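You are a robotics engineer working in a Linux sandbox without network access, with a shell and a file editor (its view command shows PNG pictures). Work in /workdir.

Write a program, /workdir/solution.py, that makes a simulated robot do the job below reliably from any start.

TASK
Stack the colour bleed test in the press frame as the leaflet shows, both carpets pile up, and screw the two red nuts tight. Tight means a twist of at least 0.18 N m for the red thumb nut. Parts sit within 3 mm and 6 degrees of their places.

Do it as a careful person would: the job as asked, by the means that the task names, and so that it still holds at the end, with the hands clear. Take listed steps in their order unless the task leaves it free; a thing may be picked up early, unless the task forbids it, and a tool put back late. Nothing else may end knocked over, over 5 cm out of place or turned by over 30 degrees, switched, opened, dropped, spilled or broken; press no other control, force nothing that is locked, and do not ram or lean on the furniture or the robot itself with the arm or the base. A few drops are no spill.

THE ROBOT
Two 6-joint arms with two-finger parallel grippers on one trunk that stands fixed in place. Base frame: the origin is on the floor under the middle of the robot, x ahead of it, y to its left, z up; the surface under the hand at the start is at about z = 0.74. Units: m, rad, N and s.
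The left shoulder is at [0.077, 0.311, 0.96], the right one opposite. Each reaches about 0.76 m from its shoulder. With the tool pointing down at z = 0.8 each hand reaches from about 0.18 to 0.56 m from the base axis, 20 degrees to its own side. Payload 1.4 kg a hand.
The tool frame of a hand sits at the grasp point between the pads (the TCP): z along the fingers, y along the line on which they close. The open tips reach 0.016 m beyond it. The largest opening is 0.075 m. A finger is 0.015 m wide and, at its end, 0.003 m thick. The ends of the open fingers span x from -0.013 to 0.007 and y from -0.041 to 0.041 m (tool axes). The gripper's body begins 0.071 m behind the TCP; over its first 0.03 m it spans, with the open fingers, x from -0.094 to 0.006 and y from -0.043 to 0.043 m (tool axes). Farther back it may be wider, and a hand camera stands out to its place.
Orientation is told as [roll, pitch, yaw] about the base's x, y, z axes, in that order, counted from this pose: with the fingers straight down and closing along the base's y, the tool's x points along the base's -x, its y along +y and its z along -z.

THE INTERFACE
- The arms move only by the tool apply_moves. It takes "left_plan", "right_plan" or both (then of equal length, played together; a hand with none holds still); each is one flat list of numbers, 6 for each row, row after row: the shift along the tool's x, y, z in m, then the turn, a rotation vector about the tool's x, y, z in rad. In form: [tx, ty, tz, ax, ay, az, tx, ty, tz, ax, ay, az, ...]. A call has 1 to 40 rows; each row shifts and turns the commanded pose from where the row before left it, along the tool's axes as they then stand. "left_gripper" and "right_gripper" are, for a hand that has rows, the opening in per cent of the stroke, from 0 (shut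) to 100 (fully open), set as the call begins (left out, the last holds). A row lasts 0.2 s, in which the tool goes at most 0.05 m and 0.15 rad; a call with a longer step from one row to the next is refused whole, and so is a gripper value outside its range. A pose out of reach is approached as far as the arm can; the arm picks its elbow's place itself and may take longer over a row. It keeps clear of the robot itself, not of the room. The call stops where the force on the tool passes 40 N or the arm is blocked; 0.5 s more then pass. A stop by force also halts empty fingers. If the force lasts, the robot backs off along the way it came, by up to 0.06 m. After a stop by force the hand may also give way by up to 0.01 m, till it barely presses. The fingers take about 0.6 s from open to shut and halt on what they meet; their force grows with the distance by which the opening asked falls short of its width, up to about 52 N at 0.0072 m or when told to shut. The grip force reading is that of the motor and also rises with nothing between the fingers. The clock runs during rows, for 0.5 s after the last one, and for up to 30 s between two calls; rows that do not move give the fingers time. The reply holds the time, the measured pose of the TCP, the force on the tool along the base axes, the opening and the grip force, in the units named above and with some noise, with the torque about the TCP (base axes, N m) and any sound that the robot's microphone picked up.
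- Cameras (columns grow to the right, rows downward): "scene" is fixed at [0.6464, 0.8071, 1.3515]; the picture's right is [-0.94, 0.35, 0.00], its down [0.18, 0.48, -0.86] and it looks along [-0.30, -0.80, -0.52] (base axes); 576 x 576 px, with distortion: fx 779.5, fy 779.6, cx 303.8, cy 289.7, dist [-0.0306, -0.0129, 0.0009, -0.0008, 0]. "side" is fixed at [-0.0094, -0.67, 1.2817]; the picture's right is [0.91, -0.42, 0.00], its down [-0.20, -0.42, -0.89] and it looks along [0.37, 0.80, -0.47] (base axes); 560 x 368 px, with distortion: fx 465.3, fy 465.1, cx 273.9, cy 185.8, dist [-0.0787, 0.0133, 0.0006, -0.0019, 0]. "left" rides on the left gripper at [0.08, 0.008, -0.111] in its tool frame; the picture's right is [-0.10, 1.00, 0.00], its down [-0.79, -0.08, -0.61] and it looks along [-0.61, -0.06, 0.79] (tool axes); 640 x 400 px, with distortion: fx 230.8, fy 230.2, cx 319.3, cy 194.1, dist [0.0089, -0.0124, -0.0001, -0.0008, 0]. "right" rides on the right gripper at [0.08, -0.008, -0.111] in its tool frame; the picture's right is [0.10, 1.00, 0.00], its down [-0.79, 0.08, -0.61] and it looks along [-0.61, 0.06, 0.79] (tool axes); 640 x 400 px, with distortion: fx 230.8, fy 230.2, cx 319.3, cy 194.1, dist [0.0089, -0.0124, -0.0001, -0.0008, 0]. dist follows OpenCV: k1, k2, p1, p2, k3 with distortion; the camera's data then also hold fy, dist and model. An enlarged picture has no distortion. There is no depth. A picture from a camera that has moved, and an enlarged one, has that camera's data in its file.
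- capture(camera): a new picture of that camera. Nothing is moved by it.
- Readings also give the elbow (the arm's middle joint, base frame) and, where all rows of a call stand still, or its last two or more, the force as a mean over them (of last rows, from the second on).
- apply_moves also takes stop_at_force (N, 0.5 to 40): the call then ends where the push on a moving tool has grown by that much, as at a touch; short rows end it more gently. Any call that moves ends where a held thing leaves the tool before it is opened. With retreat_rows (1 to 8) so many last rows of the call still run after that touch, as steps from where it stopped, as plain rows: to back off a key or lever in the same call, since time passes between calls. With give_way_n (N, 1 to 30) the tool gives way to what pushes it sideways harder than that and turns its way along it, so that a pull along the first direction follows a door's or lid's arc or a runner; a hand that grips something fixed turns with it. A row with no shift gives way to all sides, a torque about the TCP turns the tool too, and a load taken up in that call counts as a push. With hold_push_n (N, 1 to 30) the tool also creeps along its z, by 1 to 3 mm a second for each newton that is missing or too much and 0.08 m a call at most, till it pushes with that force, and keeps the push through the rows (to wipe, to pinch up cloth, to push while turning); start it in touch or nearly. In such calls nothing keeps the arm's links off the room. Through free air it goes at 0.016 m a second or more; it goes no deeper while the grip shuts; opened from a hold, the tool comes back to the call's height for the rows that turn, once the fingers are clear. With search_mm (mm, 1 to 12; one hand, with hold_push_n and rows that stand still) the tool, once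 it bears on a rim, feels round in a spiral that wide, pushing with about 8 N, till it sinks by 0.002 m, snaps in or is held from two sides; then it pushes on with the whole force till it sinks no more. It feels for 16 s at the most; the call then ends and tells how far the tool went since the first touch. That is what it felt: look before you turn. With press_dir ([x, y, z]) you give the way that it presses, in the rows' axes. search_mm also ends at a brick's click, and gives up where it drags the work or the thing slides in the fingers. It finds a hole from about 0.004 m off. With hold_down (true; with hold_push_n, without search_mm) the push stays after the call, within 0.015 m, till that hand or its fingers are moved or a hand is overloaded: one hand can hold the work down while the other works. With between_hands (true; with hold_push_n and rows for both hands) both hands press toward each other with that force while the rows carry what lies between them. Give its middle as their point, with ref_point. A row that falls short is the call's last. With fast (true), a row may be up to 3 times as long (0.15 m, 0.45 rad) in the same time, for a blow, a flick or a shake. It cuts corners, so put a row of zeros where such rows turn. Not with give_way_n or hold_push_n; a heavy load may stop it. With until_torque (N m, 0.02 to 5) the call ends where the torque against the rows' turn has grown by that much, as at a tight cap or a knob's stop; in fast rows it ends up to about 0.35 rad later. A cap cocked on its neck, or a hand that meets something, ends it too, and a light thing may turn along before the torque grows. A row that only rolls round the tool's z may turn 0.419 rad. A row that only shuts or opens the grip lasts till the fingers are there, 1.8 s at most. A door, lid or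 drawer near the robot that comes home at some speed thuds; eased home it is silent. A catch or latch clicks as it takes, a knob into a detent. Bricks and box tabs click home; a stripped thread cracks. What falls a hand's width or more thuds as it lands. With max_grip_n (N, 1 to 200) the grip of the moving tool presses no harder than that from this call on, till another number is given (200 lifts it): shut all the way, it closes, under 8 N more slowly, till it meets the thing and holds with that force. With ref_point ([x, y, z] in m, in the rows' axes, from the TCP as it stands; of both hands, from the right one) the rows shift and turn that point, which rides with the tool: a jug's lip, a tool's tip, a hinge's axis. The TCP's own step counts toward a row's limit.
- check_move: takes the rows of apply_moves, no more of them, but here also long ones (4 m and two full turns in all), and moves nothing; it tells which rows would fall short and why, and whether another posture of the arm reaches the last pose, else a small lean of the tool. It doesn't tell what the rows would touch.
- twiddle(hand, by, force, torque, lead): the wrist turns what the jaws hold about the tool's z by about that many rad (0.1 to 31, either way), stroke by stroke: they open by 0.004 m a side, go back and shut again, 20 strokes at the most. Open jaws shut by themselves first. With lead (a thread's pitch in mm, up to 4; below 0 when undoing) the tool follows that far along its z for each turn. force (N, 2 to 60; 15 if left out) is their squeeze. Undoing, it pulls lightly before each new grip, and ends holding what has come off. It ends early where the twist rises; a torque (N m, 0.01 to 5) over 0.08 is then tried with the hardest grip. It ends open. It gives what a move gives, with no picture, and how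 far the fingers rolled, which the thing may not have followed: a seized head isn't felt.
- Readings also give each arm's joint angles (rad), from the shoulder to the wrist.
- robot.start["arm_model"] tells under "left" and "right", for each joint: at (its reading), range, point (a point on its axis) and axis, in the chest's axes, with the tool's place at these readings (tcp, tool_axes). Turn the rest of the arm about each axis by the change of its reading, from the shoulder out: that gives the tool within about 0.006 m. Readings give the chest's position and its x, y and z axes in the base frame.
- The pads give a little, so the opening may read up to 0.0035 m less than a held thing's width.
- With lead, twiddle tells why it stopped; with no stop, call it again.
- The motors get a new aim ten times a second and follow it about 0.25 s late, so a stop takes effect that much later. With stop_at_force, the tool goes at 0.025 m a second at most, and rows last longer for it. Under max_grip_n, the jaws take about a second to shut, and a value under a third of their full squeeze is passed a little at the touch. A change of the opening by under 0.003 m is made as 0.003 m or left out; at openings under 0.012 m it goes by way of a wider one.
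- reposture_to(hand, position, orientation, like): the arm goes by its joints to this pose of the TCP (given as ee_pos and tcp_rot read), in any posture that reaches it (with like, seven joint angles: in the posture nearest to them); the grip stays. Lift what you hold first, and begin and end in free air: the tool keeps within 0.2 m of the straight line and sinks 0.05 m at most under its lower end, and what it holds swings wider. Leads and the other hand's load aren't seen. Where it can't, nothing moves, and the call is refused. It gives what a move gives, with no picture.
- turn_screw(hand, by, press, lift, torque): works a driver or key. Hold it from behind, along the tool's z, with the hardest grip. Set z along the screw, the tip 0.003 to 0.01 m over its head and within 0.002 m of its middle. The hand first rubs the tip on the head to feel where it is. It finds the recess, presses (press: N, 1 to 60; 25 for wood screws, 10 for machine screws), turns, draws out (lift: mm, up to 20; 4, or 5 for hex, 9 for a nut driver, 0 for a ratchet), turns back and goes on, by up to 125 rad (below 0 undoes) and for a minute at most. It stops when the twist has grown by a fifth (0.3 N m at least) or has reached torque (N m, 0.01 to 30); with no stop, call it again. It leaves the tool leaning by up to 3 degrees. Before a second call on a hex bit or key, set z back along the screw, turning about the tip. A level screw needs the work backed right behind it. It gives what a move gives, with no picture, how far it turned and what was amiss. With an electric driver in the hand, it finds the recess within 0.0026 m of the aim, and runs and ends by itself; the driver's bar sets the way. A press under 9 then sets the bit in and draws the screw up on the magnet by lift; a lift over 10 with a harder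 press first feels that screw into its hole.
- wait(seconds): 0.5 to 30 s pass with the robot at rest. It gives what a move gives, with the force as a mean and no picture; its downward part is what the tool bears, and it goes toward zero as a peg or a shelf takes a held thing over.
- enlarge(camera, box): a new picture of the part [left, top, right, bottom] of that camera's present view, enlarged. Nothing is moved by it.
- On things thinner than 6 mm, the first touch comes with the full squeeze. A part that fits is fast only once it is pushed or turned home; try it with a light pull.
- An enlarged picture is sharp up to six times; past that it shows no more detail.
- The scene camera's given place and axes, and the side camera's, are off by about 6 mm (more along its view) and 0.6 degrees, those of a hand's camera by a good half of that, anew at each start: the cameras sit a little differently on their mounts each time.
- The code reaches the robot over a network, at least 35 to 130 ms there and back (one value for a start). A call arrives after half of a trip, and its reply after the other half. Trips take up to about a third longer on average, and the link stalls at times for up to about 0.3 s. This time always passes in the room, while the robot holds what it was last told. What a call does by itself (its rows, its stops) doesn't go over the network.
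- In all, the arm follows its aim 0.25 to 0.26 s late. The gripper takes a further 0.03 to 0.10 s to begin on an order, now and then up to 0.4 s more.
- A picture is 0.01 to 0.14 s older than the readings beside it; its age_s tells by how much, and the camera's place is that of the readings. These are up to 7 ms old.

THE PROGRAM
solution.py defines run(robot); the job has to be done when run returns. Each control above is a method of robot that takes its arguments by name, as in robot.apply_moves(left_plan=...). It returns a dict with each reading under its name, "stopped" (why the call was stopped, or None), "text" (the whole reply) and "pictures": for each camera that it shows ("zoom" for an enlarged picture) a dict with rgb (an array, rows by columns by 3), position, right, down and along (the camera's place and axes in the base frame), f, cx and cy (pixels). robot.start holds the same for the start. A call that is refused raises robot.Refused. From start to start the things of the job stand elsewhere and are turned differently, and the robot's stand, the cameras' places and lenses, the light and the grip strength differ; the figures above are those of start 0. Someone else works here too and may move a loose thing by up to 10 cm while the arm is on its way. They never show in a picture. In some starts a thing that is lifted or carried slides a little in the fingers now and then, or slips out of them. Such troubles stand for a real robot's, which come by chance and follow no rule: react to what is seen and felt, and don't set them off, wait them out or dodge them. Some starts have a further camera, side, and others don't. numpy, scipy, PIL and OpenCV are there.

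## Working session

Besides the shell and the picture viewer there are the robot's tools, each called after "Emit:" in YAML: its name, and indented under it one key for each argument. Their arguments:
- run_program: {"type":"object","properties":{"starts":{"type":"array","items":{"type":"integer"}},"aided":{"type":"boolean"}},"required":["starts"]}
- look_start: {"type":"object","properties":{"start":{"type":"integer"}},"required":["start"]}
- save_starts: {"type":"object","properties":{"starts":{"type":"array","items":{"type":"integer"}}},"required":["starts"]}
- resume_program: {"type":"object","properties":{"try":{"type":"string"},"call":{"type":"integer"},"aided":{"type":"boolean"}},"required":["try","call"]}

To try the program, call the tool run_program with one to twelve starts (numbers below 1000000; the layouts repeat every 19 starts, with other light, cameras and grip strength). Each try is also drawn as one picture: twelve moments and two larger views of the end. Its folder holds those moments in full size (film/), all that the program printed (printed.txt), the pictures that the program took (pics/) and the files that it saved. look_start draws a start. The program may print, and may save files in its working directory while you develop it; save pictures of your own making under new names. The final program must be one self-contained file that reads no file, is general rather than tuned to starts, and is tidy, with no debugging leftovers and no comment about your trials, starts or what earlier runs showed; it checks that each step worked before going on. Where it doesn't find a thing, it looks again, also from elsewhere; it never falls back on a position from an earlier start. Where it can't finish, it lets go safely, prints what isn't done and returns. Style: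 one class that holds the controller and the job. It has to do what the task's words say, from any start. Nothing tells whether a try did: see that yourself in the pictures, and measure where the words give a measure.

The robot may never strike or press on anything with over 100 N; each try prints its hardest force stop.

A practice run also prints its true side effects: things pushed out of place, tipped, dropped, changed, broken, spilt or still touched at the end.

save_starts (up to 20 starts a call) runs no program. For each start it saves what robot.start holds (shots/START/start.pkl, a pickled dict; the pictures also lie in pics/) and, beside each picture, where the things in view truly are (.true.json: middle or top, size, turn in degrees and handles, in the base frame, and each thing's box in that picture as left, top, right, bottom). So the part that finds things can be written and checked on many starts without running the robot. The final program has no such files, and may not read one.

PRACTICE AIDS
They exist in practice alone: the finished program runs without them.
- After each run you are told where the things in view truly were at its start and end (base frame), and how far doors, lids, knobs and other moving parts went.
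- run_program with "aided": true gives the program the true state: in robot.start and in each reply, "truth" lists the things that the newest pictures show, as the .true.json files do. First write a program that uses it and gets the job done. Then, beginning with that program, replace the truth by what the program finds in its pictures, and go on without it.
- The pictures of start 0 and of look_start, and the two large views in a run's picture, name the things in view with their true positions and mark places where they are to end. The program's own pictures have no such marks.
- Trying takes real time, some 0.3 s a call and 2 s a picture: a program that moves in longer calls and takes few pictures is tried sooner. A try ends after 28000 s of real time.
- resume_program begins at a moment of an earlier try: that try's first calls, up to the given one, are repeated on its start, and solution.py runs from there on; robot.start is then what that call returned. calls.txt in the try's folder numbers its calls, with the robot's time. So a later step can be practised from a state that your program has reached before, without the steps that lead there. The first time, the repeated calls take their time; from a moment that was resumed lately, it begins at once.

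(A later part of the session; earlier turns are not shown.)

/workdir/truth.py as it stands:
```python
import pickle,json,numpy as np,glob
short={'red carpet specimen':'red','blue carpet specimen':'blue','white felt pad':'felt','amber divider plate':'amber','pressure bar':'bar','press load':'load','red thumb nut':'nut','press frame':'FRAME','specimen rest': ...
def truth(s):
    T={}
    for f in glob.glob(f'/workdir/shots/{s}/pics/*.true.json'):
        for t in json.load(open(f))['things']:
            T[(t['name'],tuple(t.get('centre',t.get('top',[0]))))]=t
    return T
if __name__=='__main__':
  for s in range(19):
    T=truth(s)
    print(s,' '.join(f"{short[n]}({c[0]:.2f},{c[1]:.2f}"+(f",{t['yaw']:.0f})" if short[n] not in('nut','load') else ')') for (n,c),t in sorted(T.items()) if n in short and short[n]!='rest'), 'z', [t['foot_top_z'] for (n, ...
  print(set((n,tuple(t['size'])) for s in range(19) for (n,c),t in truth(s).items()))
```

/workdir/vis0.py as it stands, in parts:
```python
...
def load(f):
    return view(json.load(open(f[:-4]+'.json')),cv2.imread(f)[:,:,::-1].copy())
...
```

```bash
cd /workdir && cat lg.sh sm.sh mk.sh full.py && cat devbase.py && ./lg.sh 033_start2046 4 170
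```

```text
#!/bin/bash
# lg.sh run part  -> compact log of one part
awk -v p="$2" '/^PART/{on=($2==p)} on' /workdir/runs/$1/out.txt | sed -e 's/ lag \[[^]]*\]//' -e 's/  */ /g' -e 's/\[ /[/g' -e 's/press frame/frame/' | cut -c1-${3:-150}
#!/bin/bash
# sm.sh 030 -> per start summary
for r in /workdir/runs/$1_start*; do echo "== ${r##*/} $(grep ^real $r/out.txt) $(tail -1 $r/printed.txt 2>/dev/null | cut -c1-100)"; awk '/^PART/{if(p!="")printf "%s:%d/%d/%d ",p,l,t,w; p=$2;l=-1;t=0;w=0} /SEEN line_up/{l++} /step line_up/{t++} /WIGGLE/{w++} /REGROUP|DROP|FOUND/{m=m "\n    P" p " " $0} /Traceback/{m=m "\n  TRACEBACK"} END{print m}' $r/out.txt | sed 's/  */ /g'; done
#!/bin/bash
cd /workdir; cat core.py job_*.py devbase.py "$@" > solution.py; cat core.py job_*.py > lib.py; python -c "import solution"
def run(robot): guarded(Dev(robot),Dev.run)


# ---- dev only
import pickle,time,traceback,sys
np.set_printoptions(precision=4,suppress=True,linewidth=220)
def say(*a): print(*a,file=open('out.txt','a'))
class Spy:
    def __init__(s,robot): s.r=robot; s.start=robot.start; s.Refused=robot.Refused; s.n=0; s.t=0; s.last=None; s.log=[]; s.truth=robot.start.get('truth')
    def __getattr__(s,name):
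        def call(**k):
            r=getattr(s.r,name)(**k); s.n+=1; s.last=r; s.t=r.get('t',s.t)
            if 'truth' in r: s.truth=r['truth']
            s.log.append((name,k,{a:b for a,b in r.items() if a not in('pictures','text')}))
            if r.get('stopped') or 'out of reach' in r['text'] or 'sound' in r['text'] or 'heard' in r['text'] or 'leant' in r['text']:
                say('  !!',s.n,name,[l for l in r['text'].split('\n') if not l.startswith(('left_','right_','chest','t:','truth')) and 'joints allow' not in l])
            return r
        return call
_fit=fit
PARTS=[k[0] for k in STACK]; KINDS=[FRAME,LEAFLET]+PARTS; NAMES={id(k.shape):k.name for k in KINDS}
def fit(views,shape,guess,others,doubt):
    m=_fit(views,shape,guess,others,doubt); counts=[]
    for view in views:
        if not hasattr(view,'n'): continue
        if not hasattr(view,'im'): view.im=view.rgb.copy(); view.k=0
        line=outline(view,shape,m.pose,others); counts.append(len(line.spots))
        if len(line.spots) and len(views)<3:
            o,me=edge_candidates(edge_strengths(line,5)); odds=(me*np.exp(-.5*(o/.875)**2)).sum(1)
            for u,od in zip(line.spots,odds): cv2.circle(view.im,tuple((u*16).astype(int)),10,(0,255,0) if od>.1 else (255,0,255),-1,cv2.LINE_AA,4)
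            view.k+=1; cv2.putText(view.im,'%d: %.2f'%(view.n,m.score),(3,14*view.k),0,.5,(255,255,0),1)
            cv2.imwrite('v%04d.jpg'%view.n,view.im[:,:,::-1])
    if counts: say('    fit',[v.n for v in views][-3:],NAMES.get(id(shape),'?'),'%.2f'%m.score,counts[-3:],(offset(m.pose,guess)*1e3).round(1))
    return m
class Dev(BleedTestJob):
    def __init__(s,robot):
        super().__init__(Spy(robot)); s.views=[]
    def snap(s,hand,points=None):
        v=super().snap(hand,points); v.n=s.robot.n
        p=s.robot.last['pictures'][hand.name if points is None else 'zoom']
        s.views.append(dict(n=v.n,hand=hand.name,joints=hand.joints,ways=hand.ways,payload=hand.payload,opening=hand.opening,camera=v.camera,tool=s.tool(hand),focal=v.focal,centre=v.centre,full=points is None,truth=s.robot.last.get('truth'),tag=getattr(s,'tag',''),
            jpg=cv2.imencode('.jpg',v.rgb,[1,97])[1],frame=s.frame,hands=[(h.opening,s.tool(h),h.parked) for h in s.hands],places=[s.place_of(t) for t in s.things],held=[i for i,t in enumerate(s.things) if s.holder(t)],caller=[f.name for f in traceback.extract_stack()[-8:]]))
        return v
    def descend(s,hand,goal,*a,**k):
        super().descend(hand,goal,*a,**k); m=s.held_misfit(hand) if hand.held else None
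        say('    step',sys._getframe(1).f_code.co_name,s.robot.n,'err',(offset(s.tool(hand),goal)*1e3).round(1),'lag',(offset(s.read_pose(hand),hand.command)*1e3).round(1)[:3],'h %.1f'%(m.height*1e3) if m else '')
    def squeeze(s,hand,*a,**k):
        super().squeeze(hand,*a,**k); say('    squeeze',s.robot.n,hand.opening,s.reading[hand.name+'_grasp_force'])
    def wiggle(s,hand,radius,sink):
        a=s.tool(hand); super().wiggle(hand,radius,sink); say('    WIGGLE',s.robot.n,radius,(offset(s.tool(hand),a)*1e3).round(1))
    def vs_truth(s,thing,place,what=''):
        T=s.robot.truth or []; F=[t for t in T if t['name']=='press frame']; key=thing.kind.name.split()[-1 if thing.kind in(BAR,LOAD,NUT) else 0 if thing.kind is not FELT_PAD else 1]
        C=[t for t in T if key in t['name'] and 'strip' not in t['name'] and (key not in('red','blue') or 'specimen' in t['name'])]
        if F and C:
            Fp=pose([*F[0]['centre'][:2],.74])@turn(2,np.radians(F[0]['yaw']+90)); Fp=Fp if abs(offset(Fp,s.frame)[5])<1.5 else Fp@turn(2,np.pi)
            mine=inverse(s.frame)@place@pose((0,0,C[0]['size'][2]/2)); t=min(C,key=lambda t:np.linalg.norm(carry(inverse(Fp),np.array([t['centre']]))[0]-mine[:3,3])); c=carry(inverse(Fp),np.array([t['centre']]))[0]
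            say('    TRUTH',what,thing.kind.name,'true',(c*1e3).round(1),t['yaw'],t['tilt'],'mine-true',((mine[:3,3]-c)*1e3).round(1),'yaw %.1f tilt %.1f'%((np.degrees(heading(mine))+90)%180-180,np.degrees(lean(mine))))
    def watch(s,hand,*a,**k):
        super().watch(hand,*a,**k); t=hand.held; say('    SEEN',sys._getframe(1).f_code.co_name,(offset(inverse(s.frame@raised(t.target,t.entry))@s.place_of(t),np.eye(4))*[1e3,1e3,1e3,50,50,50]).round(1),'aside %.1f'%(s.held_misfit(hand).aside*1e3)); s.vs_truth(hand.held,s.place_of(hand.held),'watch'); s.views[-1].update(result=s.place_of(hand.held),frame2=s.frame)
    def survey(s):
        super().survey(); s.dump('survey'); say('SURVEY',s.robot.n,s.frame[:3,3],[None if t.pose is None else t.pose[:2,3].round(3).tolist() for t in s.things])
    def install(s,t):
        i=[x is t for x in s.things].index(True); s.tag=i; say('PART',i,t.kind.name,s.robot.n,s.robot.t); super().install(t); s.dump(f'p{i}'); say('DONE',i,'call',s.robot.n)
    def pick(s,t,p):
        g=t.pose@p.grasp; say('  PICK',p.hand.name,'cost %.1f yaw %d tilt %d'%(p.cost,np.degrees(np.arctan2(-g[1,0],-g[0,0])),np.degrees(np.arcsin(-g[2,0]))),'shift',p.grasp[:3,3]); super().pick(t,p)
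    def post_witness(s,h,t,p):
        super().post_witness(h,t,p); w=s.other(h); say('  WITNESS',s.robot.n,not w.parked,((s.tool(w)@w.mount-s.frame)[:3,3]*1e3).round())
    def misfit(s,t,p):
        m=super().misfit(t,p)
        if sys._getframe(1).f_code.co_name=='inspect': say('    MISFIT %.1f %.1f %.1f'%(m.aside*1e3,m.height*1e3,m.lean*1e3)); s.vs_truth(t,p,'END')
        return m
    def regroup(s,trouble):
        say('  REGROUP',s.robot.n,repr(trouble)); super().regroup(trouble)
    def search(s,t):
        try: super().search(t); s.vs_truth(t,t.pose,'FOUND')
        finally: s.dump(f's{s.robot.n}')
    def screw(s,t,turns):
        tight=super().screw(t,turns); k,r=[(k,r) for n,k,r in s.robot.log if 'until_torque' in k][-1]; h='left' if 'left_plan' in k else 'right'
        say('  SCREW',s.robot.n,h,tight,'%.2f'%t.turns,r[h+'_moment']); return tight
    def tighten(s):
        s.tag=9; say('PART',9,'tighten',s.robot.n,s.robot.t); super().tighten(); say('DONE',9,'call',s.robot.n)
    def is_down(s,h,t):
        r=super().is_down(h,t); say('  DOWN',r,[(x['centre'],x['yaw'],x['tilt']) for x in s.robot.truth or [] if x['name'] in('red thumb nut','press frame','pressure bar')]); return r
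    def dump(s,name='state'):
        pickle.dump(dict({k:v for k,v in s.__dict__.items() if k not in('robot','views')},n=s.robot.n,start={k:v for k,v in s.robot.start.items()}),open(name+'.pkl','wb'))
    def finish_log(s):
        pickle.dump(s.views,open('views.pkl','wb')); pickle.dump(s.robot.log,open('log.pkl','wb'))
    def restore(s,path):
        d=pickle.load(open(path,'rb')); s.robot.n=d.pop('n'); s.robot.start=d.pop('start'); s.__dict__.update(d)
        for t,k in zip(s.things,PARTS): t.kind=k; t.shape=t.shape if any(h.held is t for h in s.hands) else k.shape
    @classmethod
    def resumed(cls,robot,path):
        s=cls.__new__(cls); s.robot=Spy(robot); s.views=[]; s.restore(path); return s
def guarded(job,body):
    t=time.time()
    try: body(job)
    except BaseException as e:
        say(traceback.format_exc()); print('EXC',repr(e)[:200])
    say('real',round(time.time()-t),'cpu',round(time.process_time()),'sim',job.robot.t,'calls',job.robot.n); job.finish_log()
PART 4 white felt 295 407.7
 PICK left cost 2.1 yaw -68 tilt 14 shift [-0. -0.0048 0.0148]
 fit [299] white felt 0.87 [172] [3.4 5.8 0.4 -0. -0. -11.6]
 step pick 300 err [-1. -1.4 1. 3.8 2.9 -0.1] 
 fit [302] white felt 0.85 [172] [0.1 0.2 0.1 -0.2 -0.1 1.8]
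 step pick 303 err [0.4 -1. 0.3 2.6 -0.1 -1. ] 
 step pick 304 err [2.3 -1.3 1.4 -1.8 -5.6 0.1] 
 step pick 305 err [-0.8 0.6 -0.8 -0.3 -1.3 1. ] 
 squeeze 306 0.0389 11.1
 WITNESS 309 True [-252. -214. 241.]
 fit [311] frame 0.82 [268] [2.8 -0.6 0.7 -0.1 -1.1 2.1]
 fit [313] frame 0.76 [300] [-1. -0. -1.3 -0.7 -0.7 -0.2]
 fit [313] frame 0.76 [300] [-1.1 -0. -1.3 -0.8 -0.8 -0.2]
 fit [311, 313] ? 0.49 [113, 150] [-0.4 1.6 -0.8 -2.6 -1.3 -0.9]
 fit [311, 313] ? 0.75 [115, 152] [-0. -0.6 -1.5 -65.2 12.8 -0.2]
 SEEN line_up [-2.5 0.9 24.1 -3.3 0.7 0.1] aside 2.8
 TRUTH watch white felt true [-3. 1. 78.] -90.0 3 mine-true [0.5 0.1 0.1] yaw -89.9 tilt 3.8
 fit [318] frame 0.83 [229] [9.3 -7.8 1.9 -1.7 0.7 1.2]
 fit [320] frame 0.67 [259] [-0.9 -0. -1.2 0.7 0.2 -1. ]
 fit [320] frame 0.67 [258] [-0.8 0. -1.3 0.7 0.9 -1. ]
 fit [318, 320] ? 0.80 [107, 149] [0.4 -0.6 -0.7 1.2 0.4 2.6]
 fit [318, 320] ? 0.80 [107, 148] [0.4 -0.6 -0.7 2.2 2.3 3.8]
 SEEN line_up [-10.8 15.6 0.6 1.7 1.2 0.1] aside 19.0
 TRUTH watch white felt true [-11. 15. 55.] -90.0 2 mine-true [0.2 0.5 -0.5] yaw -89.9 tilt 2.4
 !! 321 apply_moves ['stops so far: 1, the hardest at 40 N', 'stopped in row 3 (left hand): the force on the tool passed its limit at 40 N (the readings are from after th
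 fit [325] frame 0.84 [273] [5.9 -4.8 1.1 -1.8 -0.3 1.3]
 fit [327] frame 0.70 [280] [-1.1 -0.2 -1.3 0.2 -0.9 -1. ]
 fit [327] frame 0.70 [280] [-1.1 -0.2 -1.3 0.1 -1.1 -1.1]
 fit [325, 327] ? 0.74 [105, 150] [-0.3 0. -0.3 0.8 -0.4 -6.4]
 fit [325, 327] ? 0.74 [105, 149] [-0.3 0.1 -0.3 3.6 -9. -9.2]
 SEEN line_up [-5.7 11.2 3.6 1.4 0.5 -0.2] aside 12.7
 TRUTH watch white felt true [-6. 11. 57.] -90.0 2 mine-true [0.3 0.2 0.6] yaw -90.2 tilt 1.7
 fit [330] frame 0.83 [204] [-1.2 0.2 -0.3 -0.1 -0. -2.6]
 fit [332] frame 0.73 [203] [-0.6 0.1 -1.7 -1.3 1.5 0.2]
 fit [332] frame 0.74 [203] [-0.4 0.2 -1.9 -1.7 2.8 0.4]
 fit [330, 332] ? 0.79 [115, 135] [-0.1 0.5 0.9 0.8 -0.7 4.3]
 fit [330, 332] ? 0.79 [115, 135] [-0.1 0.7 1. 5.2 -10. 6. ]
 SEEN line_up [-61.8 49.9 -7.2 -1.6 -1.3 0.2] aside 79.5
 TRUTH watch white felt true [-62. 50. 47.] -90.0 3 mine-true [0.2 0. -0.2] yaw -89.8 tilt 2.3
 fit [335] frame 0.47 [217] [-6.5 -4.7 0.8 2. -3.1 0.4]
 fit [335] frame 0.78 [284] [13.3 -4.3 1.5 -0.6 -5.1 -12.5]
 fit [337] frame 0.63 [205] [2.8 -2.7 -1. 1.9 1. -6.8]
 fit [337] frame 0.66 [204] [3.1 -2.8 -1.1 1. 0.9 -12.7]
 fit [335, 337] ? 0.73 [116, 150] [0.4 0.2 0.2 -0.9 -0.8 17.7]
 fit [335, 337] ? 0.74 [117, 150] [0.5 0.3 0.2 0.7 -9.5 22.4]
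 SEEN line_up [-44.9 19.8 0.3 3.7 6.5 3.5] aside 52.0
 TRUTH watch white felt true [-45.3 18.2 54. ] -88.0 8 mine-true [0.8 1.4 0.3] yaw -85.7 tilt 8.5
 fit [340] frame 0.82 [190] [6.8 -4.4 -0.7 1.1 1.3 -8.1]
 fit [342] frame 0.77 [195] [6.3 -4.5 -0.8 0.2 0.9 -3.5]
 fit [342] frame 0.78 [195] [6.7 -4.4 -1. -0.4 0.3 -4.6]
 fit [340, 342] ? 0.77 [118, 140] [-0.3 0.3 -0.3 1.7 0.2 19.7]
 fit [340, 342] ? 0.77 [119, 140] [-0.2 0.4 -0.3 6. -3.4 25.9]
 SEEN line_up [-33. 35.8 0.4 -2.1 -4.1 0.1] aside 48.7
 TRUTH watch white felt true [-33. 36. 54.] -90.0 6 mine-true [-0.3 -0.1 0.4] yaw -89.8 tilt 5.3
 fit [346] frame 0.82 [197] [6.9 -2.9 0.1 -1.1 1.3 -7. ]
 fit [348] frame 0.76 [182] [6.8 -4.3 -1.2 -1.2 2.4 -2.9]
 fit [348] frame 0.76 [184] [7.4 -4.1 -1.6 -1.7 2.5 -5.2]
 fit [346, 348] ? 0.69 [115, 136] [-0.5 -0.5 0.6 3.5 -0.4 -10.7]
 fit [346, 348] ? 0.79 [116, 133] [-0.1 0.9 1. 44. -16.7 -3. ]
 SEEN line_up [-61.4 52.5 -14.6 0.7 -3.2 -0.6] aside 81.2
 TRUTH watch white felt true [-62. 53. 39.] -91.0 4 mine-true [0.4 -0.6 0.3] yaw -90.8 tilt 3.8
 fit [352] frame 0.34 [239] [4.4 -3.8 4. 0.7 -0.3 3.5]
 fit [352] frame 0.81 [216] [14.6 -9. 2.1 -1.1 -6.8 -14. ]
 fit [354] frame 0.47 [177] [5. 2. 1.4 1.1 3.6 -1.6]
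 fit [354] frame 0.76 [174] [8.2 -5.1 -1.1 0.3 1.3 -8.1]
 fit [352, 354] ? 0.73 [116, 148] [0.3 0.1 0.2 0.9 1.2 2.3]
 fit [352, 354] ? 0.74 [115, 148] [0.3 0.1 0.1 2.3 10.6 3.6]
 SEEN line_up [-52.5 40.4 -3.8 7. 8.5 2.4] aside 67.3
 TRUTH watch white felt true [-52.7 40.1 50. ] -89.0 12 mine-true [0.7 -0.1 0.2] yaw -86.6 tilt 12.6
 fit [357] frame 0.33 [246] [-5.3 -5.6 -1. 3.9 -0. -0.7]
 fit [357] frame 0.83 [201] [17.4 -9.9 -0.5 -0.6 2. -39.3]
 fit [359] frame 0.29 [219] [1.5 0.3 0.1 3.8 0.4 -4.7]
 fit [359] frame 0.79 [188] [17.7 -9.2 -1.2 0.3 -0.6 -36.6]
 fit [357, 359] ? 0.79 [117, 122] [0.2 -0.9 -0.8 1.7 0.2 1.8]
 fit [357, 359] ? 0.80 [117, 122] [0.2 -0.8 -0.9 3.7 1.1 2.7]
 SEEN line_up [-29.9 22.6 2.5 -3.9 -6.8 0.1] aside 37.7
 TRUTH watch white felt true [-30.8 22.9 56. ] -93.0 9 mine-true [0.5 -0.1 0.5] yaw -89.6 tilt 9.0
 REGROUP 359 Trouble('the white felt does not go into its place')
 REGROUP 364 Trouble('the left hand has no clear way')
 step set_down 370 err [1.5 -1.9 1.1 -7.5 -3.1 -0.4] h -29.3
 step set_down 371 err [1. -0.6 0.8 -3. -2.2 1.8] h -37.5
 step set_down 372 err [1.5 -1. 1.3 -3. -2.3 0.9] h -41.0
 step set_down 373 err [1.6 -0.8 3.1 -3.9 -3.9 1.2] h -41.3
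 squeeze 375 0.0578 0.0
 PICK right cost 1.5 yaw 90 tilt 14 shift [-0. -0.0032 0.0183]
 fit [380] white felt 0.81 [172] [4.1 -4.9 0.5 0.3 -0. -12.3]
 step pick 381 err [-0.9 1.8 0.8 1.5 0.4 3.8] 
 fit [384] white felt 0.83 [172] [-0.1 0.2 -0.1 0.5 -0. 0.1]
 step pick 385 err [-0.4 -0.1 -0.6 -0.7 2.5 1.2] 
 step pick 386 err [0.2 -0. 0.1 1.1 2.4 1.2] 
 step pick 387 err [0.8 -0.5 0.9 -0.2 1.1 -1.4] 
 squeeze 388 0.0396 7.4
 WITNESS 391 True [-263. 97. 227.]
 fit [393] frame 0.30 [244] [0.1 -1.2 -0.8 2. -3. 2.6]
 fit [393] frame 0.78 [284] [19. -8.1 0.7 -0.6 -2. -40. ]
 fit [395] frame 0.48 [388] [2. -6.7 4.1 12.3 2.8 -18.9]
 fit [395] frame 0.80 [382] [19.3 -8.7 1.3 2.4 -2.1 -34.8]
 fit [393, 395] ? 0.78 [118, 178] [0.4 -0.4 0. -3.7 0.2 1.1]
 fit [393, 395] ? 0.79 [117, 178] [0.5 -0.5 -0. -7.5 0.3 -0.7]
 SEEN line_up [-1.9 -5.7 18.7 -0.6 0.8 -0.3] aside 6.1
 TRUTH watch white felt true [-2.8 -5.1 73. ] -93.0 1 mine-true [1. -0.6 -0.3] yaw -90.3 tilt 1.1
 fit [398] frame 0.30 [235] [4.9 1.1 0.3 -0.5 1.7 0.6]
 fit [398] frame 0.54 [267] [17.8 -1.8 0.2 -2.6 -0.2 -35.5]
 REGROUP 398 Trouble('the frame is not seen in its place')
 fit [406] frame 0.76 [415] [-1. -38.3 -1. -15.4 -31.3 -56.9]
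 fit [406] frame 0.37 [417] [4.1 -19.4 -3.2 -2.8 -50.4 -42.4]
 fit [406] frame 0.76 [416] [23.4 -2.9 -1.6 -23.2 -30. 219.3]
 fit [406] frame 0.31 [405] [1.2 -2.1 -10.9 -5.8 -28.5 -136.2]
 WITNESS 409 True [-214. 183. 226.]
 fit [411] frame 0.78 [274] [-1.5 1.1 0.9 -2.4 -0.9 0.5]
 fit [413] frame 0.80 [226] [-2.1 0.9 0.6 0.4 0.1 1. ]
 fit [411, 413] ? 0.76 [118, 163] [-0.2 -0.1 0. -1.2 0.9 -0.9]
 fit [411, 413] ? 0.77 [119, 163] [-0.2 -0.1 0. -2.4 4.5 -1.9]
 SEEN line_up [2.7 -8. 23.3 -0.2 0.4 -1.1] aside 8.9
 TRUTH watch white felt true [2.3 -7.9 77. ] -94.0 1 mine-true [0.5 -0.1 0.3] yaw -91.2 tilt 0.6
 fit [416] frame 0.80 [280] [-1.5 1.3 0.6 -2.7 -1.5 2.6]
 fit [419] frame 0.77 [220] [-1.9 0.5 0.4 -1. 0.5 -1. ]
 fit [419] frame 0.78 [222] [-2.4 1. 0.8 0.4 0.4 1.3]
 fit [416, 419] ? 0.80 [119, 161] [-0.1 -0. -0.1 -0.2 -0.8 -0.4]
 fit [416, 419] ? 0.80 [119, 161] [-0.1 -0.1 -0. -0.9 -3.9 -0.8]
 SEEN line_up [3. 1.3 12.6 0.6 -0.5 0.4] aside 3.7
 TRUTH watch white felt true [3. 1.1 67. ] -92.0 1 mine-true [0. 0.1 -0.4] yaw -89.5 tilt 0.9
 fit [422] frame 0.77 [273] [-1.7 1.4 1. -0.7 -0.6 3.1]
 fit [422] frame 0.77 [273] [-1.7 1.4 1. -0.5 -0.6 3.6]
 fit [425] frame 0.73 [193] [-1.4 0.3 0.2 -2.1 1.1 -2. ]
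 fit [425] frame 0.73 [192] [-1.7 0.5 0.3 -1.5 2. -1.1]
 fit [422, 425] ? 0.84 [118, 162] [-0. 0.2 -0.2 1.3 0.2 1. ]
 fit [422, 425] ? 0.84 [116, 162] [-0. 0.3 -0.3 4.1 3. 2.3]
 SEEN line_up [-1.2 -0.4 1.2 -0.3 0.1 -0.1] aside 1.3
 TRUTH watch white felt true [-2. -0.1 55. ] -92.0 0 mine-true [0.8 -0.3 0.2] yaw -90.1 tilt 0.4
 fit [428] frame 0.76 [279] [-2.2 2.2 1.1 -4.5 0.2 3.4]
 fit [428] frame 0.76 [282] [-2.2 2.1 1. -7.3 0.2 4.2]
 fit [431] frame 0.75 [201] [-1.7 0.4 0.4 -1.8 0.4 -1.1]
 fit [431] frame 0.76 [201] [-2.2 0.9 0.8 -0.4 -0.1 1.5]
 fit [428, 431] ? 0.81 [121, 162] [-0. 0. -0.1 -1. 1. 0.6]
 fit [428, 431] ? 0.82 [121, 162] [-0. 0. -0.2 -1.4 4.5 0.4]
 SEEN line_up [0.3 0.4 3.5 0.3 -0. 0.1] aside 0.6
 TRUTH watch white felt true [-0. 1. 58.] -92.0 0 mine-true [0.3 -0.6 -0.5] yaw -89.9 tilt 0.3
 step line_up 432 err [-0.3 -0.5 0.7 -0.3 -0.7 -0.5] h -0.8
 step lower 433 err [-0. -0.1 0.7 5.3 -1.4 1.2] h -0.8
 fit [435] frame 0.82 [280] [-1.9 1.9 0.8 -0.3 -0.5 3.9]
 fit [438] frame 0.80 [190] [-2.8 0.1 0.7 -0.6 0.6 -0.6]
 fit [435, 438] ? 0.85 [91, 122] [0.1 -0.3 0.5 0.1 0.7 -2.5]
 fit [435, 438] ? 0.86 [91, 122] [0.1 -0.3 0.5 0.5 3.6 -2.9]
 SEEN lower [0.1 0.5 -4.6 -0. -0. -0.1] aside 0.5
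 TRUTH watch white felt true [-0. 1. 50.] -92.0 0 mine-true [0.2 -0.5 -0.6] yaw -90.1 tilt 0.1
 squeeze 440 0.0576 0.0
 fit [443] frame 0.83 [358] [-1.6 1.3 1. -2.1 -1.9 3.1]
 fit [446] frame 0.81 [224] [-2.8 0.1 0.7 -0.4 0.3 -1.1]
 fit [443, 446] white felt 0.87 [150, 184] [-0.4 0.3 0.3 -0.7 -4.3 -3.5]
 MISFIT 0.7 0.3 0.2
 TRUTH END white felt true [-1. 1. 50.] -92.0 0 mine-true [0.6 -0.7 -0.2] yaw -90.2 tilt 0.2
DONE 4 call 446
```

```bash
cd /workdir && ls runs/033_start2046 | grep -v '^v0' | head -30; ls runs/033_start2046/film; cat dv.py; cat vs.py; ./lg.sh 033_start2028 1 170 | grep -v 'fit \[' | head -80
```

```text
calls.txt
film
film.png
log.pkl
out.txt
p0.pkl
p1.pkl
p2.pkl
p3.pkl
p4.pkl
p5.pkl
p6.pkl
p7.pkl
p8.pkl
pics
printed.txt
solution.py
survey.pkl
views.pkl
00_0s.png
01_47s.png
02_86s.png
03_139s.png
04_221s.png
05_353s.png
06_494s.png
07_686s.png
08_849s.png
09_1058s.png
10_1244s.png
11_1498s.png
import json,pickle,glob,sys,time
import lib
from lib import *
np.set_printoptions(precision=4,suppress=True,linewidth=200)
def loadpic(f):
    p=json.load(open(f[:-4]+'.json')); p['rgb']=cv2.imread(f)[:,:,::-1].copy(); return p
def rpose(r,h): return pose(r[h+'_ee_pos'],Rotation.from_euler('xyz',r[h+'_tcp_rot']).as_matrix()@POINTING_DOWN)
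def dots(v,line,im=None,k=1,col=None):
    if im is None: im=cv2.resize(v.rgb,None,fx=k,fy=k,interpolation=cv2.INTER_CUBIC)
    for i,u in enumerate(line.spots):
        c=col or ((0,255,0) if not hasattr(line,'support') or line.support[i]>.5 else (255,0,255))
        cv2.circle(im,tuple((((u+.5)*k-.5)*16).astype(int)),12,c,-1,cv2.LINE_AA,4)
    return im
def label(im,t):
    im=np.ascontiguousarray(im); cv2.putText(im,str(t),(3,14),0,.5,(0,0,0),3); cv2.putText(im,str(t),(3,14),0,.5,(255,255,0),1); return im
def sheet(ims,out='/workdir/view/a.png',cols=3,scale=1):
    h=max(i.shape[0] for i in ims);w=max(i.shape[1] for i in ims)
    M=np.zeros((h*((len(ims)+cols-1)//cols),w*cols,3),np.uint8)
    for k,i in enumerate(ims): M[k//cols*h:k//cols*h+i.shape[0],k%cols*w:k%cols*w+i.shape[1]]=i
    if scale!=1: M=cv2.resize(M,None,fx=scale,fy=scale,interpolation=cv2.INTER_AREA)
    cv2.imwrite(out,M[:,:,::-1])
def views(run): return pickle.load(open(run+'/views.pkl','rb'))
def toview(d,camera=None):
    v=prepared(dict(rgb=cv2.imdecode(d['jpg'],1),f=d['focal'][0],fy=d['focal'][1],cx=d['centre'][0],cy=d['centre'][1]),d['camera'] if camera is None else camera,[]); return v
def jobof(run,name='state'):
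    j=BleedTestJob.__new__(BleedTestJob); j.__dict__.update(pickle.load(open(f'{run}/{name}.pkl','rb'))); return j
import truth as _truth
def true_things(s,frame):
    """truth of layout s in my frame: list of (kind,pose of foot)"""
    T=_truth.truth(s%19); Fc=[c for n,c in T if n=='press frame'][0]; M=frame@inverse(pose([Fc[0],Fc[1],.74])); out=[]
    for (n,c),t in T.items():
        k=_truth.short.get(n,n)
        if k in('red','blue','felt','amber','bar','load','nut','leaflet'): out.append((k,M@pose([c[0],c[1],t['foot_top_z'][0]])@turn(2,np.radians(t['yaw']+90))))
    return out
def recal(j,d):
    h=j.hands[d['hand']=='right']; tool=corrected(h.arm,h.errors,d['joints'],d['ways'],d['payload']); v=toview(d,tool@h.mount); v.blinds=j.trunk+[(hand_shape(d["opening"],.0015),tool)]; return v
def restored(run,name):
    d=pickle.load(open(f'{run}/{name}.pkl','rb')); j=BleedTestJob(SimpleNamespace(start=d['start'])); j.frame=d['frame']; j.frame_guess=d['frame_guess']
    for h,o in zip(j.hands,d['hands']): h.__dict__.update(o.__dict__); h.held=None; h.parked=False
    for t,o in zip(j.things,d['things']): t.pose,t.lost,t.seat=o.pose,o.lost,o.seat
    j.rails=[(RAILS,b) for a,b in d['rails']]; j.fixtures=[(LEAFLET.shape if k==0 else NEXT_STATION,b) for k,(a,b) in enumerate(d.get('fixtures') or d['leaflet'])]; return j
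import sys
from dv import *
run=sys.argv[1]; ns=[int(a) for a in sys.argv[2:] if a.isdigit()]; opt=dict(a.split('=') for a in sys.argv[2:] if '=' in a)
V={d['n']:d for d in views(run)} if opt.get('raw') else None
import os
if os.path.exists('view/a.png'): os.remove('view/a.png')
sheet([label(cv2.imdecode(V[n]['jpg'],1),n) if V else cv2.imread(f'{run}/v{n:04d}.jpg')[:,:,::-1] for n in ns],cols=int(opt.get('c',2)),scale=float(opt.get('s',1)))
PART 1 white felt 146 201.3
 PICK left cost 1.7 yaw -56 tilt 19 shift [-0. -0.0035 0.0149]
 step pick 151 err [1. -2.2 3.2 0.5 -10.5 -8. ] 
 step pick 155 err [0.4 0.3 2. -4.1 -7.9 -2.5] 
 step pick 156 err [-1.4 0.9 -1.1 -0.7 5.1 -1.6] 
 step pick 157 err [-1.1 1.2 -0.1 -1. 9.3 -1.5] 
 squeeze 158 0.0391 10.9
 WITNESS 161 True [-214. -181. 226.]
 SEEN line_up [-1.8 -3.6 26. -7.2 -0.3 -0.6] aside 4.2
 TRUTH watch white felt true [-2. -3. 79.] -91.0 8 mine-true [0.2 -0.1 1. ] yaw -90.7 tilt 8.3
 !! 167 apply_moves ["left hand out of reach, approached as far as the arm can: row 34 (row 34: the arm would meet the robot's body; short by 0.005 m and 0.0 rad)"]
 SEEN line_up [-210.8 218.7 -50.5 0.3 -2.7 -0.1] aside 303.8
 TRUTH watch white felt true [-212. 219. 4.] -90.0 3 mine-true [1. -0.3 -0.5] yaw -90.1 tilt 3.1
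 SEEN line_up [-54.4 47.8 -19.6 0.9 6.1 1.7] aside 73.7
 TRUTH watch white felt true [-55. 48. 34.] -89.0 6 mine-true [0.9 -0.2 0.4] yaw -87.9 tilt 7.1
 SEEN line_up [-153.9 165.5 -48.1 -2.2 -1.7 -0.7] aside 226.5
 TRUTH watch white felt true [-155. 167. 6.] -91.0 4 mine-true [1. -1.4 -0.1] yaw -90.8 tilt 3.2
 SEEN line_up [-215.3 218.8 -54.6 -1.5 -1.2 0.1] aside 307.1
 TRUTH watch white felt true [-217. 223. 3.] -90.0 0 mine-true [1.6 -4.1 -3.6] yaw -89.8 tilt 2.2
 !! 195 apply_moves ["left hand out of reach, approached as far as the arm can: row 28 (row 28: the arm would meet the robot's body; short by 0.005 m and 0.0 rad)"]
 SEEN line_up [-202.3 204.4 -48.8 -3.2 -5.1 -0.4] aside 288.1
 TRUTH watch white felt true [-205.6 206.4 6. ] -90.0 7 mine-true [3. -1.8 -0.8] yaw -90.3 tilt 6.9
 !! 203 apply_moves ["left hand out of reach, approached as far as the arm can: row 25 (row 25: the arm would meet the robot's body; short by 0.004 m and 0.0 rad)"]
 SEEN line_up [-195. 196.6 -48.5 -3.2 -4. -0.2] aside 277.2
 TRUTH watch white felt true [-198.5 198.6 6. ] -90.0 6 mine-true [3.2 -1.8 -0.5] yaw -90.1 tilt 5.9
 !! 211 apply_moves ["left hand out of reach, approached as far as the arm can: row 20 (row 20: the arm would meet the robot's body; short by 0.004 m and 0.0 rad)"]
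 SEEN line_up [-198.4 195.8 -49.6 -0.9 -1.3 0.2] aside 278.9
 TRUTH watch white felt true [-200.5 196.5 5. ] -89.0 4 mine-true [2. -0.7 -0.6] yaw -89.8 tilt 1.8
 !! 220 apply_moves ["left hand out of reach, approached as far as the arm can: row 19 (row 19: the arm would meet the robot's body; short by 0.004 m and 0.0 rad)"]
 SEEN line_up [-205.3 205.1 -51.1 0.3 0. -0.8] aside 290.8
 TRUTH watch white felt true [-207.6 206.4 5. ] -91.0 4 mine-true [2.3 -1.4 -2.1] yaw -90.9 tilt 0.4
 REGROUP 224 Trouble('the white felt does not go into its place')
 REGROUP 229 Trouble('the left hand has no clear way')
 !! 231 apply_moves ["left hand out of reach, approached as far as the arm can: row 5 (row 5: the arm would meet the robot's body; short by 0.004 m and 0.017 rad)"]
 step set_down 235 err [0.9 -0.2 0.9 2.8 -2.4 1.8] h -12.9
 step set_down 236 err [-0.5 1.2 -0.1 3.1 -1.1 2.6] h -22.0
 step set_down 237 err [0. 0.7 0.5 1.2 -0.4 0.4] h -25.4
 step set_down 238 err [0.1 0.8 2.5 2.1 -0.6 3.6] h -25.3
 squeeze 240 0.0581 0.1
 PICK left cost 1.3 yaw -89 tilt 25 shift [0. 0.0059 0.0185]
 step pick 245 err [1.5 0. 1. -1.6 -4.8 -7.1] 
 step pick 248 err [-0.4 1.3 0.5 -0.8 -3.2 -5.3] 
 step pick 249 err [-0.4 0.9 -0.2 -3. -1.5 -1.7] 
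 step pick 250 err [0.7 0.1 -0.7 -1.3 -0.4 5.4] 
 squeeze 251 0.0394 10.7
 WITNESS 254 True [-140. -243. 227.]
 SEEN line_up [0.7 1.8 25.9 -0. -0. 0.5] aside 2.2
 TRUTH watch white felt true [1. 2. 79.] -90.0 1 mine-true [-0.3 -0.2 0.9] yaw -89.4 tilt 0.1
 SEEN line_up [0.3 1.6 6.1 -0. 0.4 -0.1] aside 1.7
 TRUTH watch white felt true [-0. 2. 60.] -91.0 0 mine-true [0.4 -0.4 0.1] yaw -90.1 tilt 0.4
 SEEN line_up [0.5 0.7 3.5 0.1 -0.3 0.4] aside 1.1
 TRUTH watch white felt true [1. 1. 57.] -91.0 1 mine-true [-0.5 -0.4 0.5] yaw -89.6 tilt 0.4
 step line_up 271 err [-0.3 0. 2.4 -1. 0.4 -3.1] h 22.4
 step lower 272 err [-1.1 0.5 -2. 1.1 3.3 -2.6] h 14.4
 step lower 273 err [-1. 0.1 0.5 -3. 0.6 -4.1] h 10.9
 step lower 274 err [-0.8 0.2 0.1 -1.6 1. -4.1] h 4.5
 step lower 275 err [-0.5 0. 1.7 -3.7 -0.8 -3. ] h 0.2
 SEEN lower [-1. -0.9 -25.3 -0.2 -0. -0.3] aside 1.5
 TRUTH watch white felt true [-1. -1. 28.] -91.0 1 mine-true [0. 0.1 0.7] yaw -90.3 tilt 0.3
 squeeze 281 0.0581 0.1
 MISFIT 1.2 0.1 0.2
 TRUTH END white felt true [-1. -1. 28.] -91.0 0 mine-true [0.3 0.2 0.1] yaw -89.9 tilt 0.3
DONE 1 call 286
```

```bash
cd /workdir && python - <<'E'
import pickle,numpy as np
np.set_printoptions(precision=3,suppress=True,linewidth=220)
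L=pickle.load(open('runs/033_start2046/log.pkl','rb'))
for i in range(305,335):
    n,k,r=L[i]
    if n in('apply_moves','wait'):
        print(i+1,n,[a for a in k if 'plan' in a],len(k.get('left_plan',k.get('right_plan',[])))//6,'t',r['t'],'L',np.array(r['left_ee_pos']),np.array(r['left_tcp_rot']),'F',np.array(r['left_force']),'j',np.array(r['left_joint angles']),'R',np.array(r['right_ee_pos']),np.array(r['right_force']),r['stopped'])
E
```

```text
306 apply_moves ['left_plan'] 1 t 426.8 L [0.525 0.234 0.766] [ 0.024 -0.302 -1.152] F [-0.9  0.4 -0.3] j [ 0.133  0.888  0.     1.4    0.672  1.328 -0.993] R [ 0.243 -0.404  0.976] [ 0.2 -0.1  0.4] None
307 apply_moves ['left_plan'] 6 t 428.6 L [0.524 0.234 0.793] [ 0.014 -0.295 -1.15 ] F [-0.3 -0.6 -0.9] j [ 0.133  0.848  0.     1.356  0.766  1.328 -0.995] R [ 0.243 -0.404  0.976] [ 1.3 -0.4 -0.4] None
308 apply_moves ['left_plan'] 26 t 436.6 L [ 0.48  -0.04   0.836] [ 0.024 -0.321 -1.508] F [ 3.4 -2.7  0.8] j [ 0.67   1.145  0.     0.623  1.136  1.351 -0.806] R [ 0.242 -0.404  0.976] [-0.4  0.   0.6] None
309 apply_moves ['right_plan'] 17 t 442.0 L [ 0.48  -0.04   0.836] [ 0.024 -0.321 -1.506] F [ 2.1 -2.3  1.6] j [ 0.67   1.145  0.     0.625  1.134  1.351 -0.806] R [ 0.251 -0.1    0.949] [3.4 0.9 2. ] None
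310 wait [] 0 t 443.1 L [ 0.48  -0.04   0.836] [ 0.023 -0.321 -1.506] F [ 1.6 -1.4  0.5] j [ 0.67   1.145  0.     0.627  1.134  1.351 -0.806] R [ 0.251 -0.1    0.949] [ 0.  -0.3  0.9] None
312 wait [] 0 t 444.4 L [ 0.48  -0.039  0.836] [ 0.023 -0.321 -1.506] F [ 1.8 -2.   0.1] j [ 0.67   1.145  0.     0.627  1.134  1.351 -0.806] R [ 0.251 -0.1    0.949] [ 1.7 -0.3  0.4] None
314 apply_moves ['left_plan'] 8 t 447.7 L [ 0.488 -0.043  0.834] [ 0.07  -0.276 -1.527] F [-21.   17.3   2.6] j [ 0.686  1.241  0.     0.442  1.22   1.415 -0.812] R [ 0.251 -0.1    0.949] [0.1 1.  0. ] None
315 wait [] 0 t 448.8 L [ 0.475 -0.032  0.811] [ 0.009 -0.215 -1.506] F [-4.6  4.4  1.6] j [ 0.688  1.278  0.     0.457  1.253  1.421 -0.806] R [ 0.251 -0.1    0.949] [1.  0.1 0.1] None
316 wait [] 0 t 449.8 L [ 0.477 -0.033  0.813] [ 0.016 -0.222 -1.507] F [-2.6  2.   1.7] j [ 0.688  1.276  0.     0.45   1.25   1.421 -0.806] R [ 0.251 -0.1    0.949] [-0.2  1.   0.5] None
317 wait [] 0 t 450.9 L [ 0.477 -0.034  0.813] [ 0.017 -0.223 -1.508] F [-2.6  1.8  2.4] j [ 0.688  1.276  0.     0.45   1.248  1.421 -0.806] R [ 0.25  -0.1    0.949] [-0.4  0.6  0.6] None
319 wait [] 0 t 452.4 L [ 0.478 -0.034  0.813] [ 0.019 -0.225 -1.506] F [-3.2  1.9  0.4] j [ 0.688  1.276  0.     0.45   1.246  1.421 -0.805] R [ 0.25  -0.1    0.949] [ 1.2 -0.5 -0.5] None
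321 apply_moves ['left_plan'] 31 t 454.4 L [ 0.476 -0.032  0.809] [ 0.012 -0.213 -1.504] F [-3.6  2.6 -0.2] j [ 0.688  1.281  0.     0.454  1.25   1.424 -0.805] R [ 0.251 -0.1    0.949] [ 0.3 -0.7 -1. ] stopped in row 3 (left hand): the force on the tool passed its limit at 40 N (the readings are from after the stop); the commanded pose is now the measured one
322 wait [] 0 t 455.5 L [ 0.478 -0.034  0.815] [ 0.028 -0.229 -1.508] F [ 6.6 -6.  -0.7] j [ 0.688  1.246  0.     0.503  1.215  1.424 -0.805] R [ 0.251 -0.1    0.949] [-1.1  0.4 -0.7] None
323 wait [] 0 t 456.6 L [ 0.479 -0.035  0.816] [ 0.033 -0.232 -1.508] F [ 3.9 -3.2  0. ] j [ 0.688  1.246  0.     0.499  1.211  1.424 -0.805] R [ 0.251 -0.1    0.949] [-0.2 -0.1 -0.4] None
324 wait [] 0 t 457.6 L [ 0.479 -0.035  0.816] [ 0.033 -0.232 -1.508] F [ 3.  -2.6  0.7] j [ 0.688  1.246  0.     0.501  1.211  1.424 -0.805] R [ 0.251 -0.1    0.949] [ 0.   0.5 -0.6] None
326 wait [] 0 t 459.1 L [ 0.479 -0.035  0.816] [ 0.033 -0.232 -1.508] F [ 4.5 -2.5  0.9] j [ 0.688  1.246  0.     0.501  1.211  1.424 -0.805] R [ 0.251 -0.1    0.949] [-0.4  0.3  0.7] None
328 apply_moves ['left_plan'] 32 t 467.0 L [0.415 0.01  0.803] [ 0.063 -0.293 -1.519] F [ 3.  -2.2 -0.8] j [ 0.691  0.75   0.     1.497  0.648  1.4   -0.798] R [ 0.251 -0.1    0.949] [-0.6 -0.2  0.5] None
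329 wait [] 0 t 468.1 L [0.415 0.01  0.803] [ 0.063 -0.293 -1.519] F [ 0.1 -0.2 -0.1] j [ 0.691  0.75   0.     1.497  0.646  1.4   -0.798] R [ 0.251 -0.1    0.949] [-0.3 -0.4 -0.9] None
331 wait [] 0 t 469.5 L [0.415 0.01  0.803] [ 0.063 -0.293 -1.519] F [ 0.5 -0.8  0.4] j [ 0.691  0.75   0.     1.497  0.646  1.401 -0.798] R [ 0.251 -0.1    0.949] [0.2 0.  0. ] None
333 apply_moves ['left_plan'] 26 t 476.1 L [ 0.448 -0.026  0.809] [-0.084 -0.171 -1.448] F [-8.   4.4  0.2] j [ 0.7    1.25   0.     0.522  1.304  1.393 -0.75 ] R [ 0.251 -0.1    0.949] [-1.  -0.1  0.3] None
334 wait [] 0 t 477.2 L [ 0.448 -0.027  0.809] [-0.084 -0.175 -1.45 ] F [-7.5  3.6  0.1] j [ 0.7    1.248  0.     0.522  1.302  1.391 -0.752] R [ 0.251 -0.1    0.949] [ 0.1 -0.2  0. ] None
```

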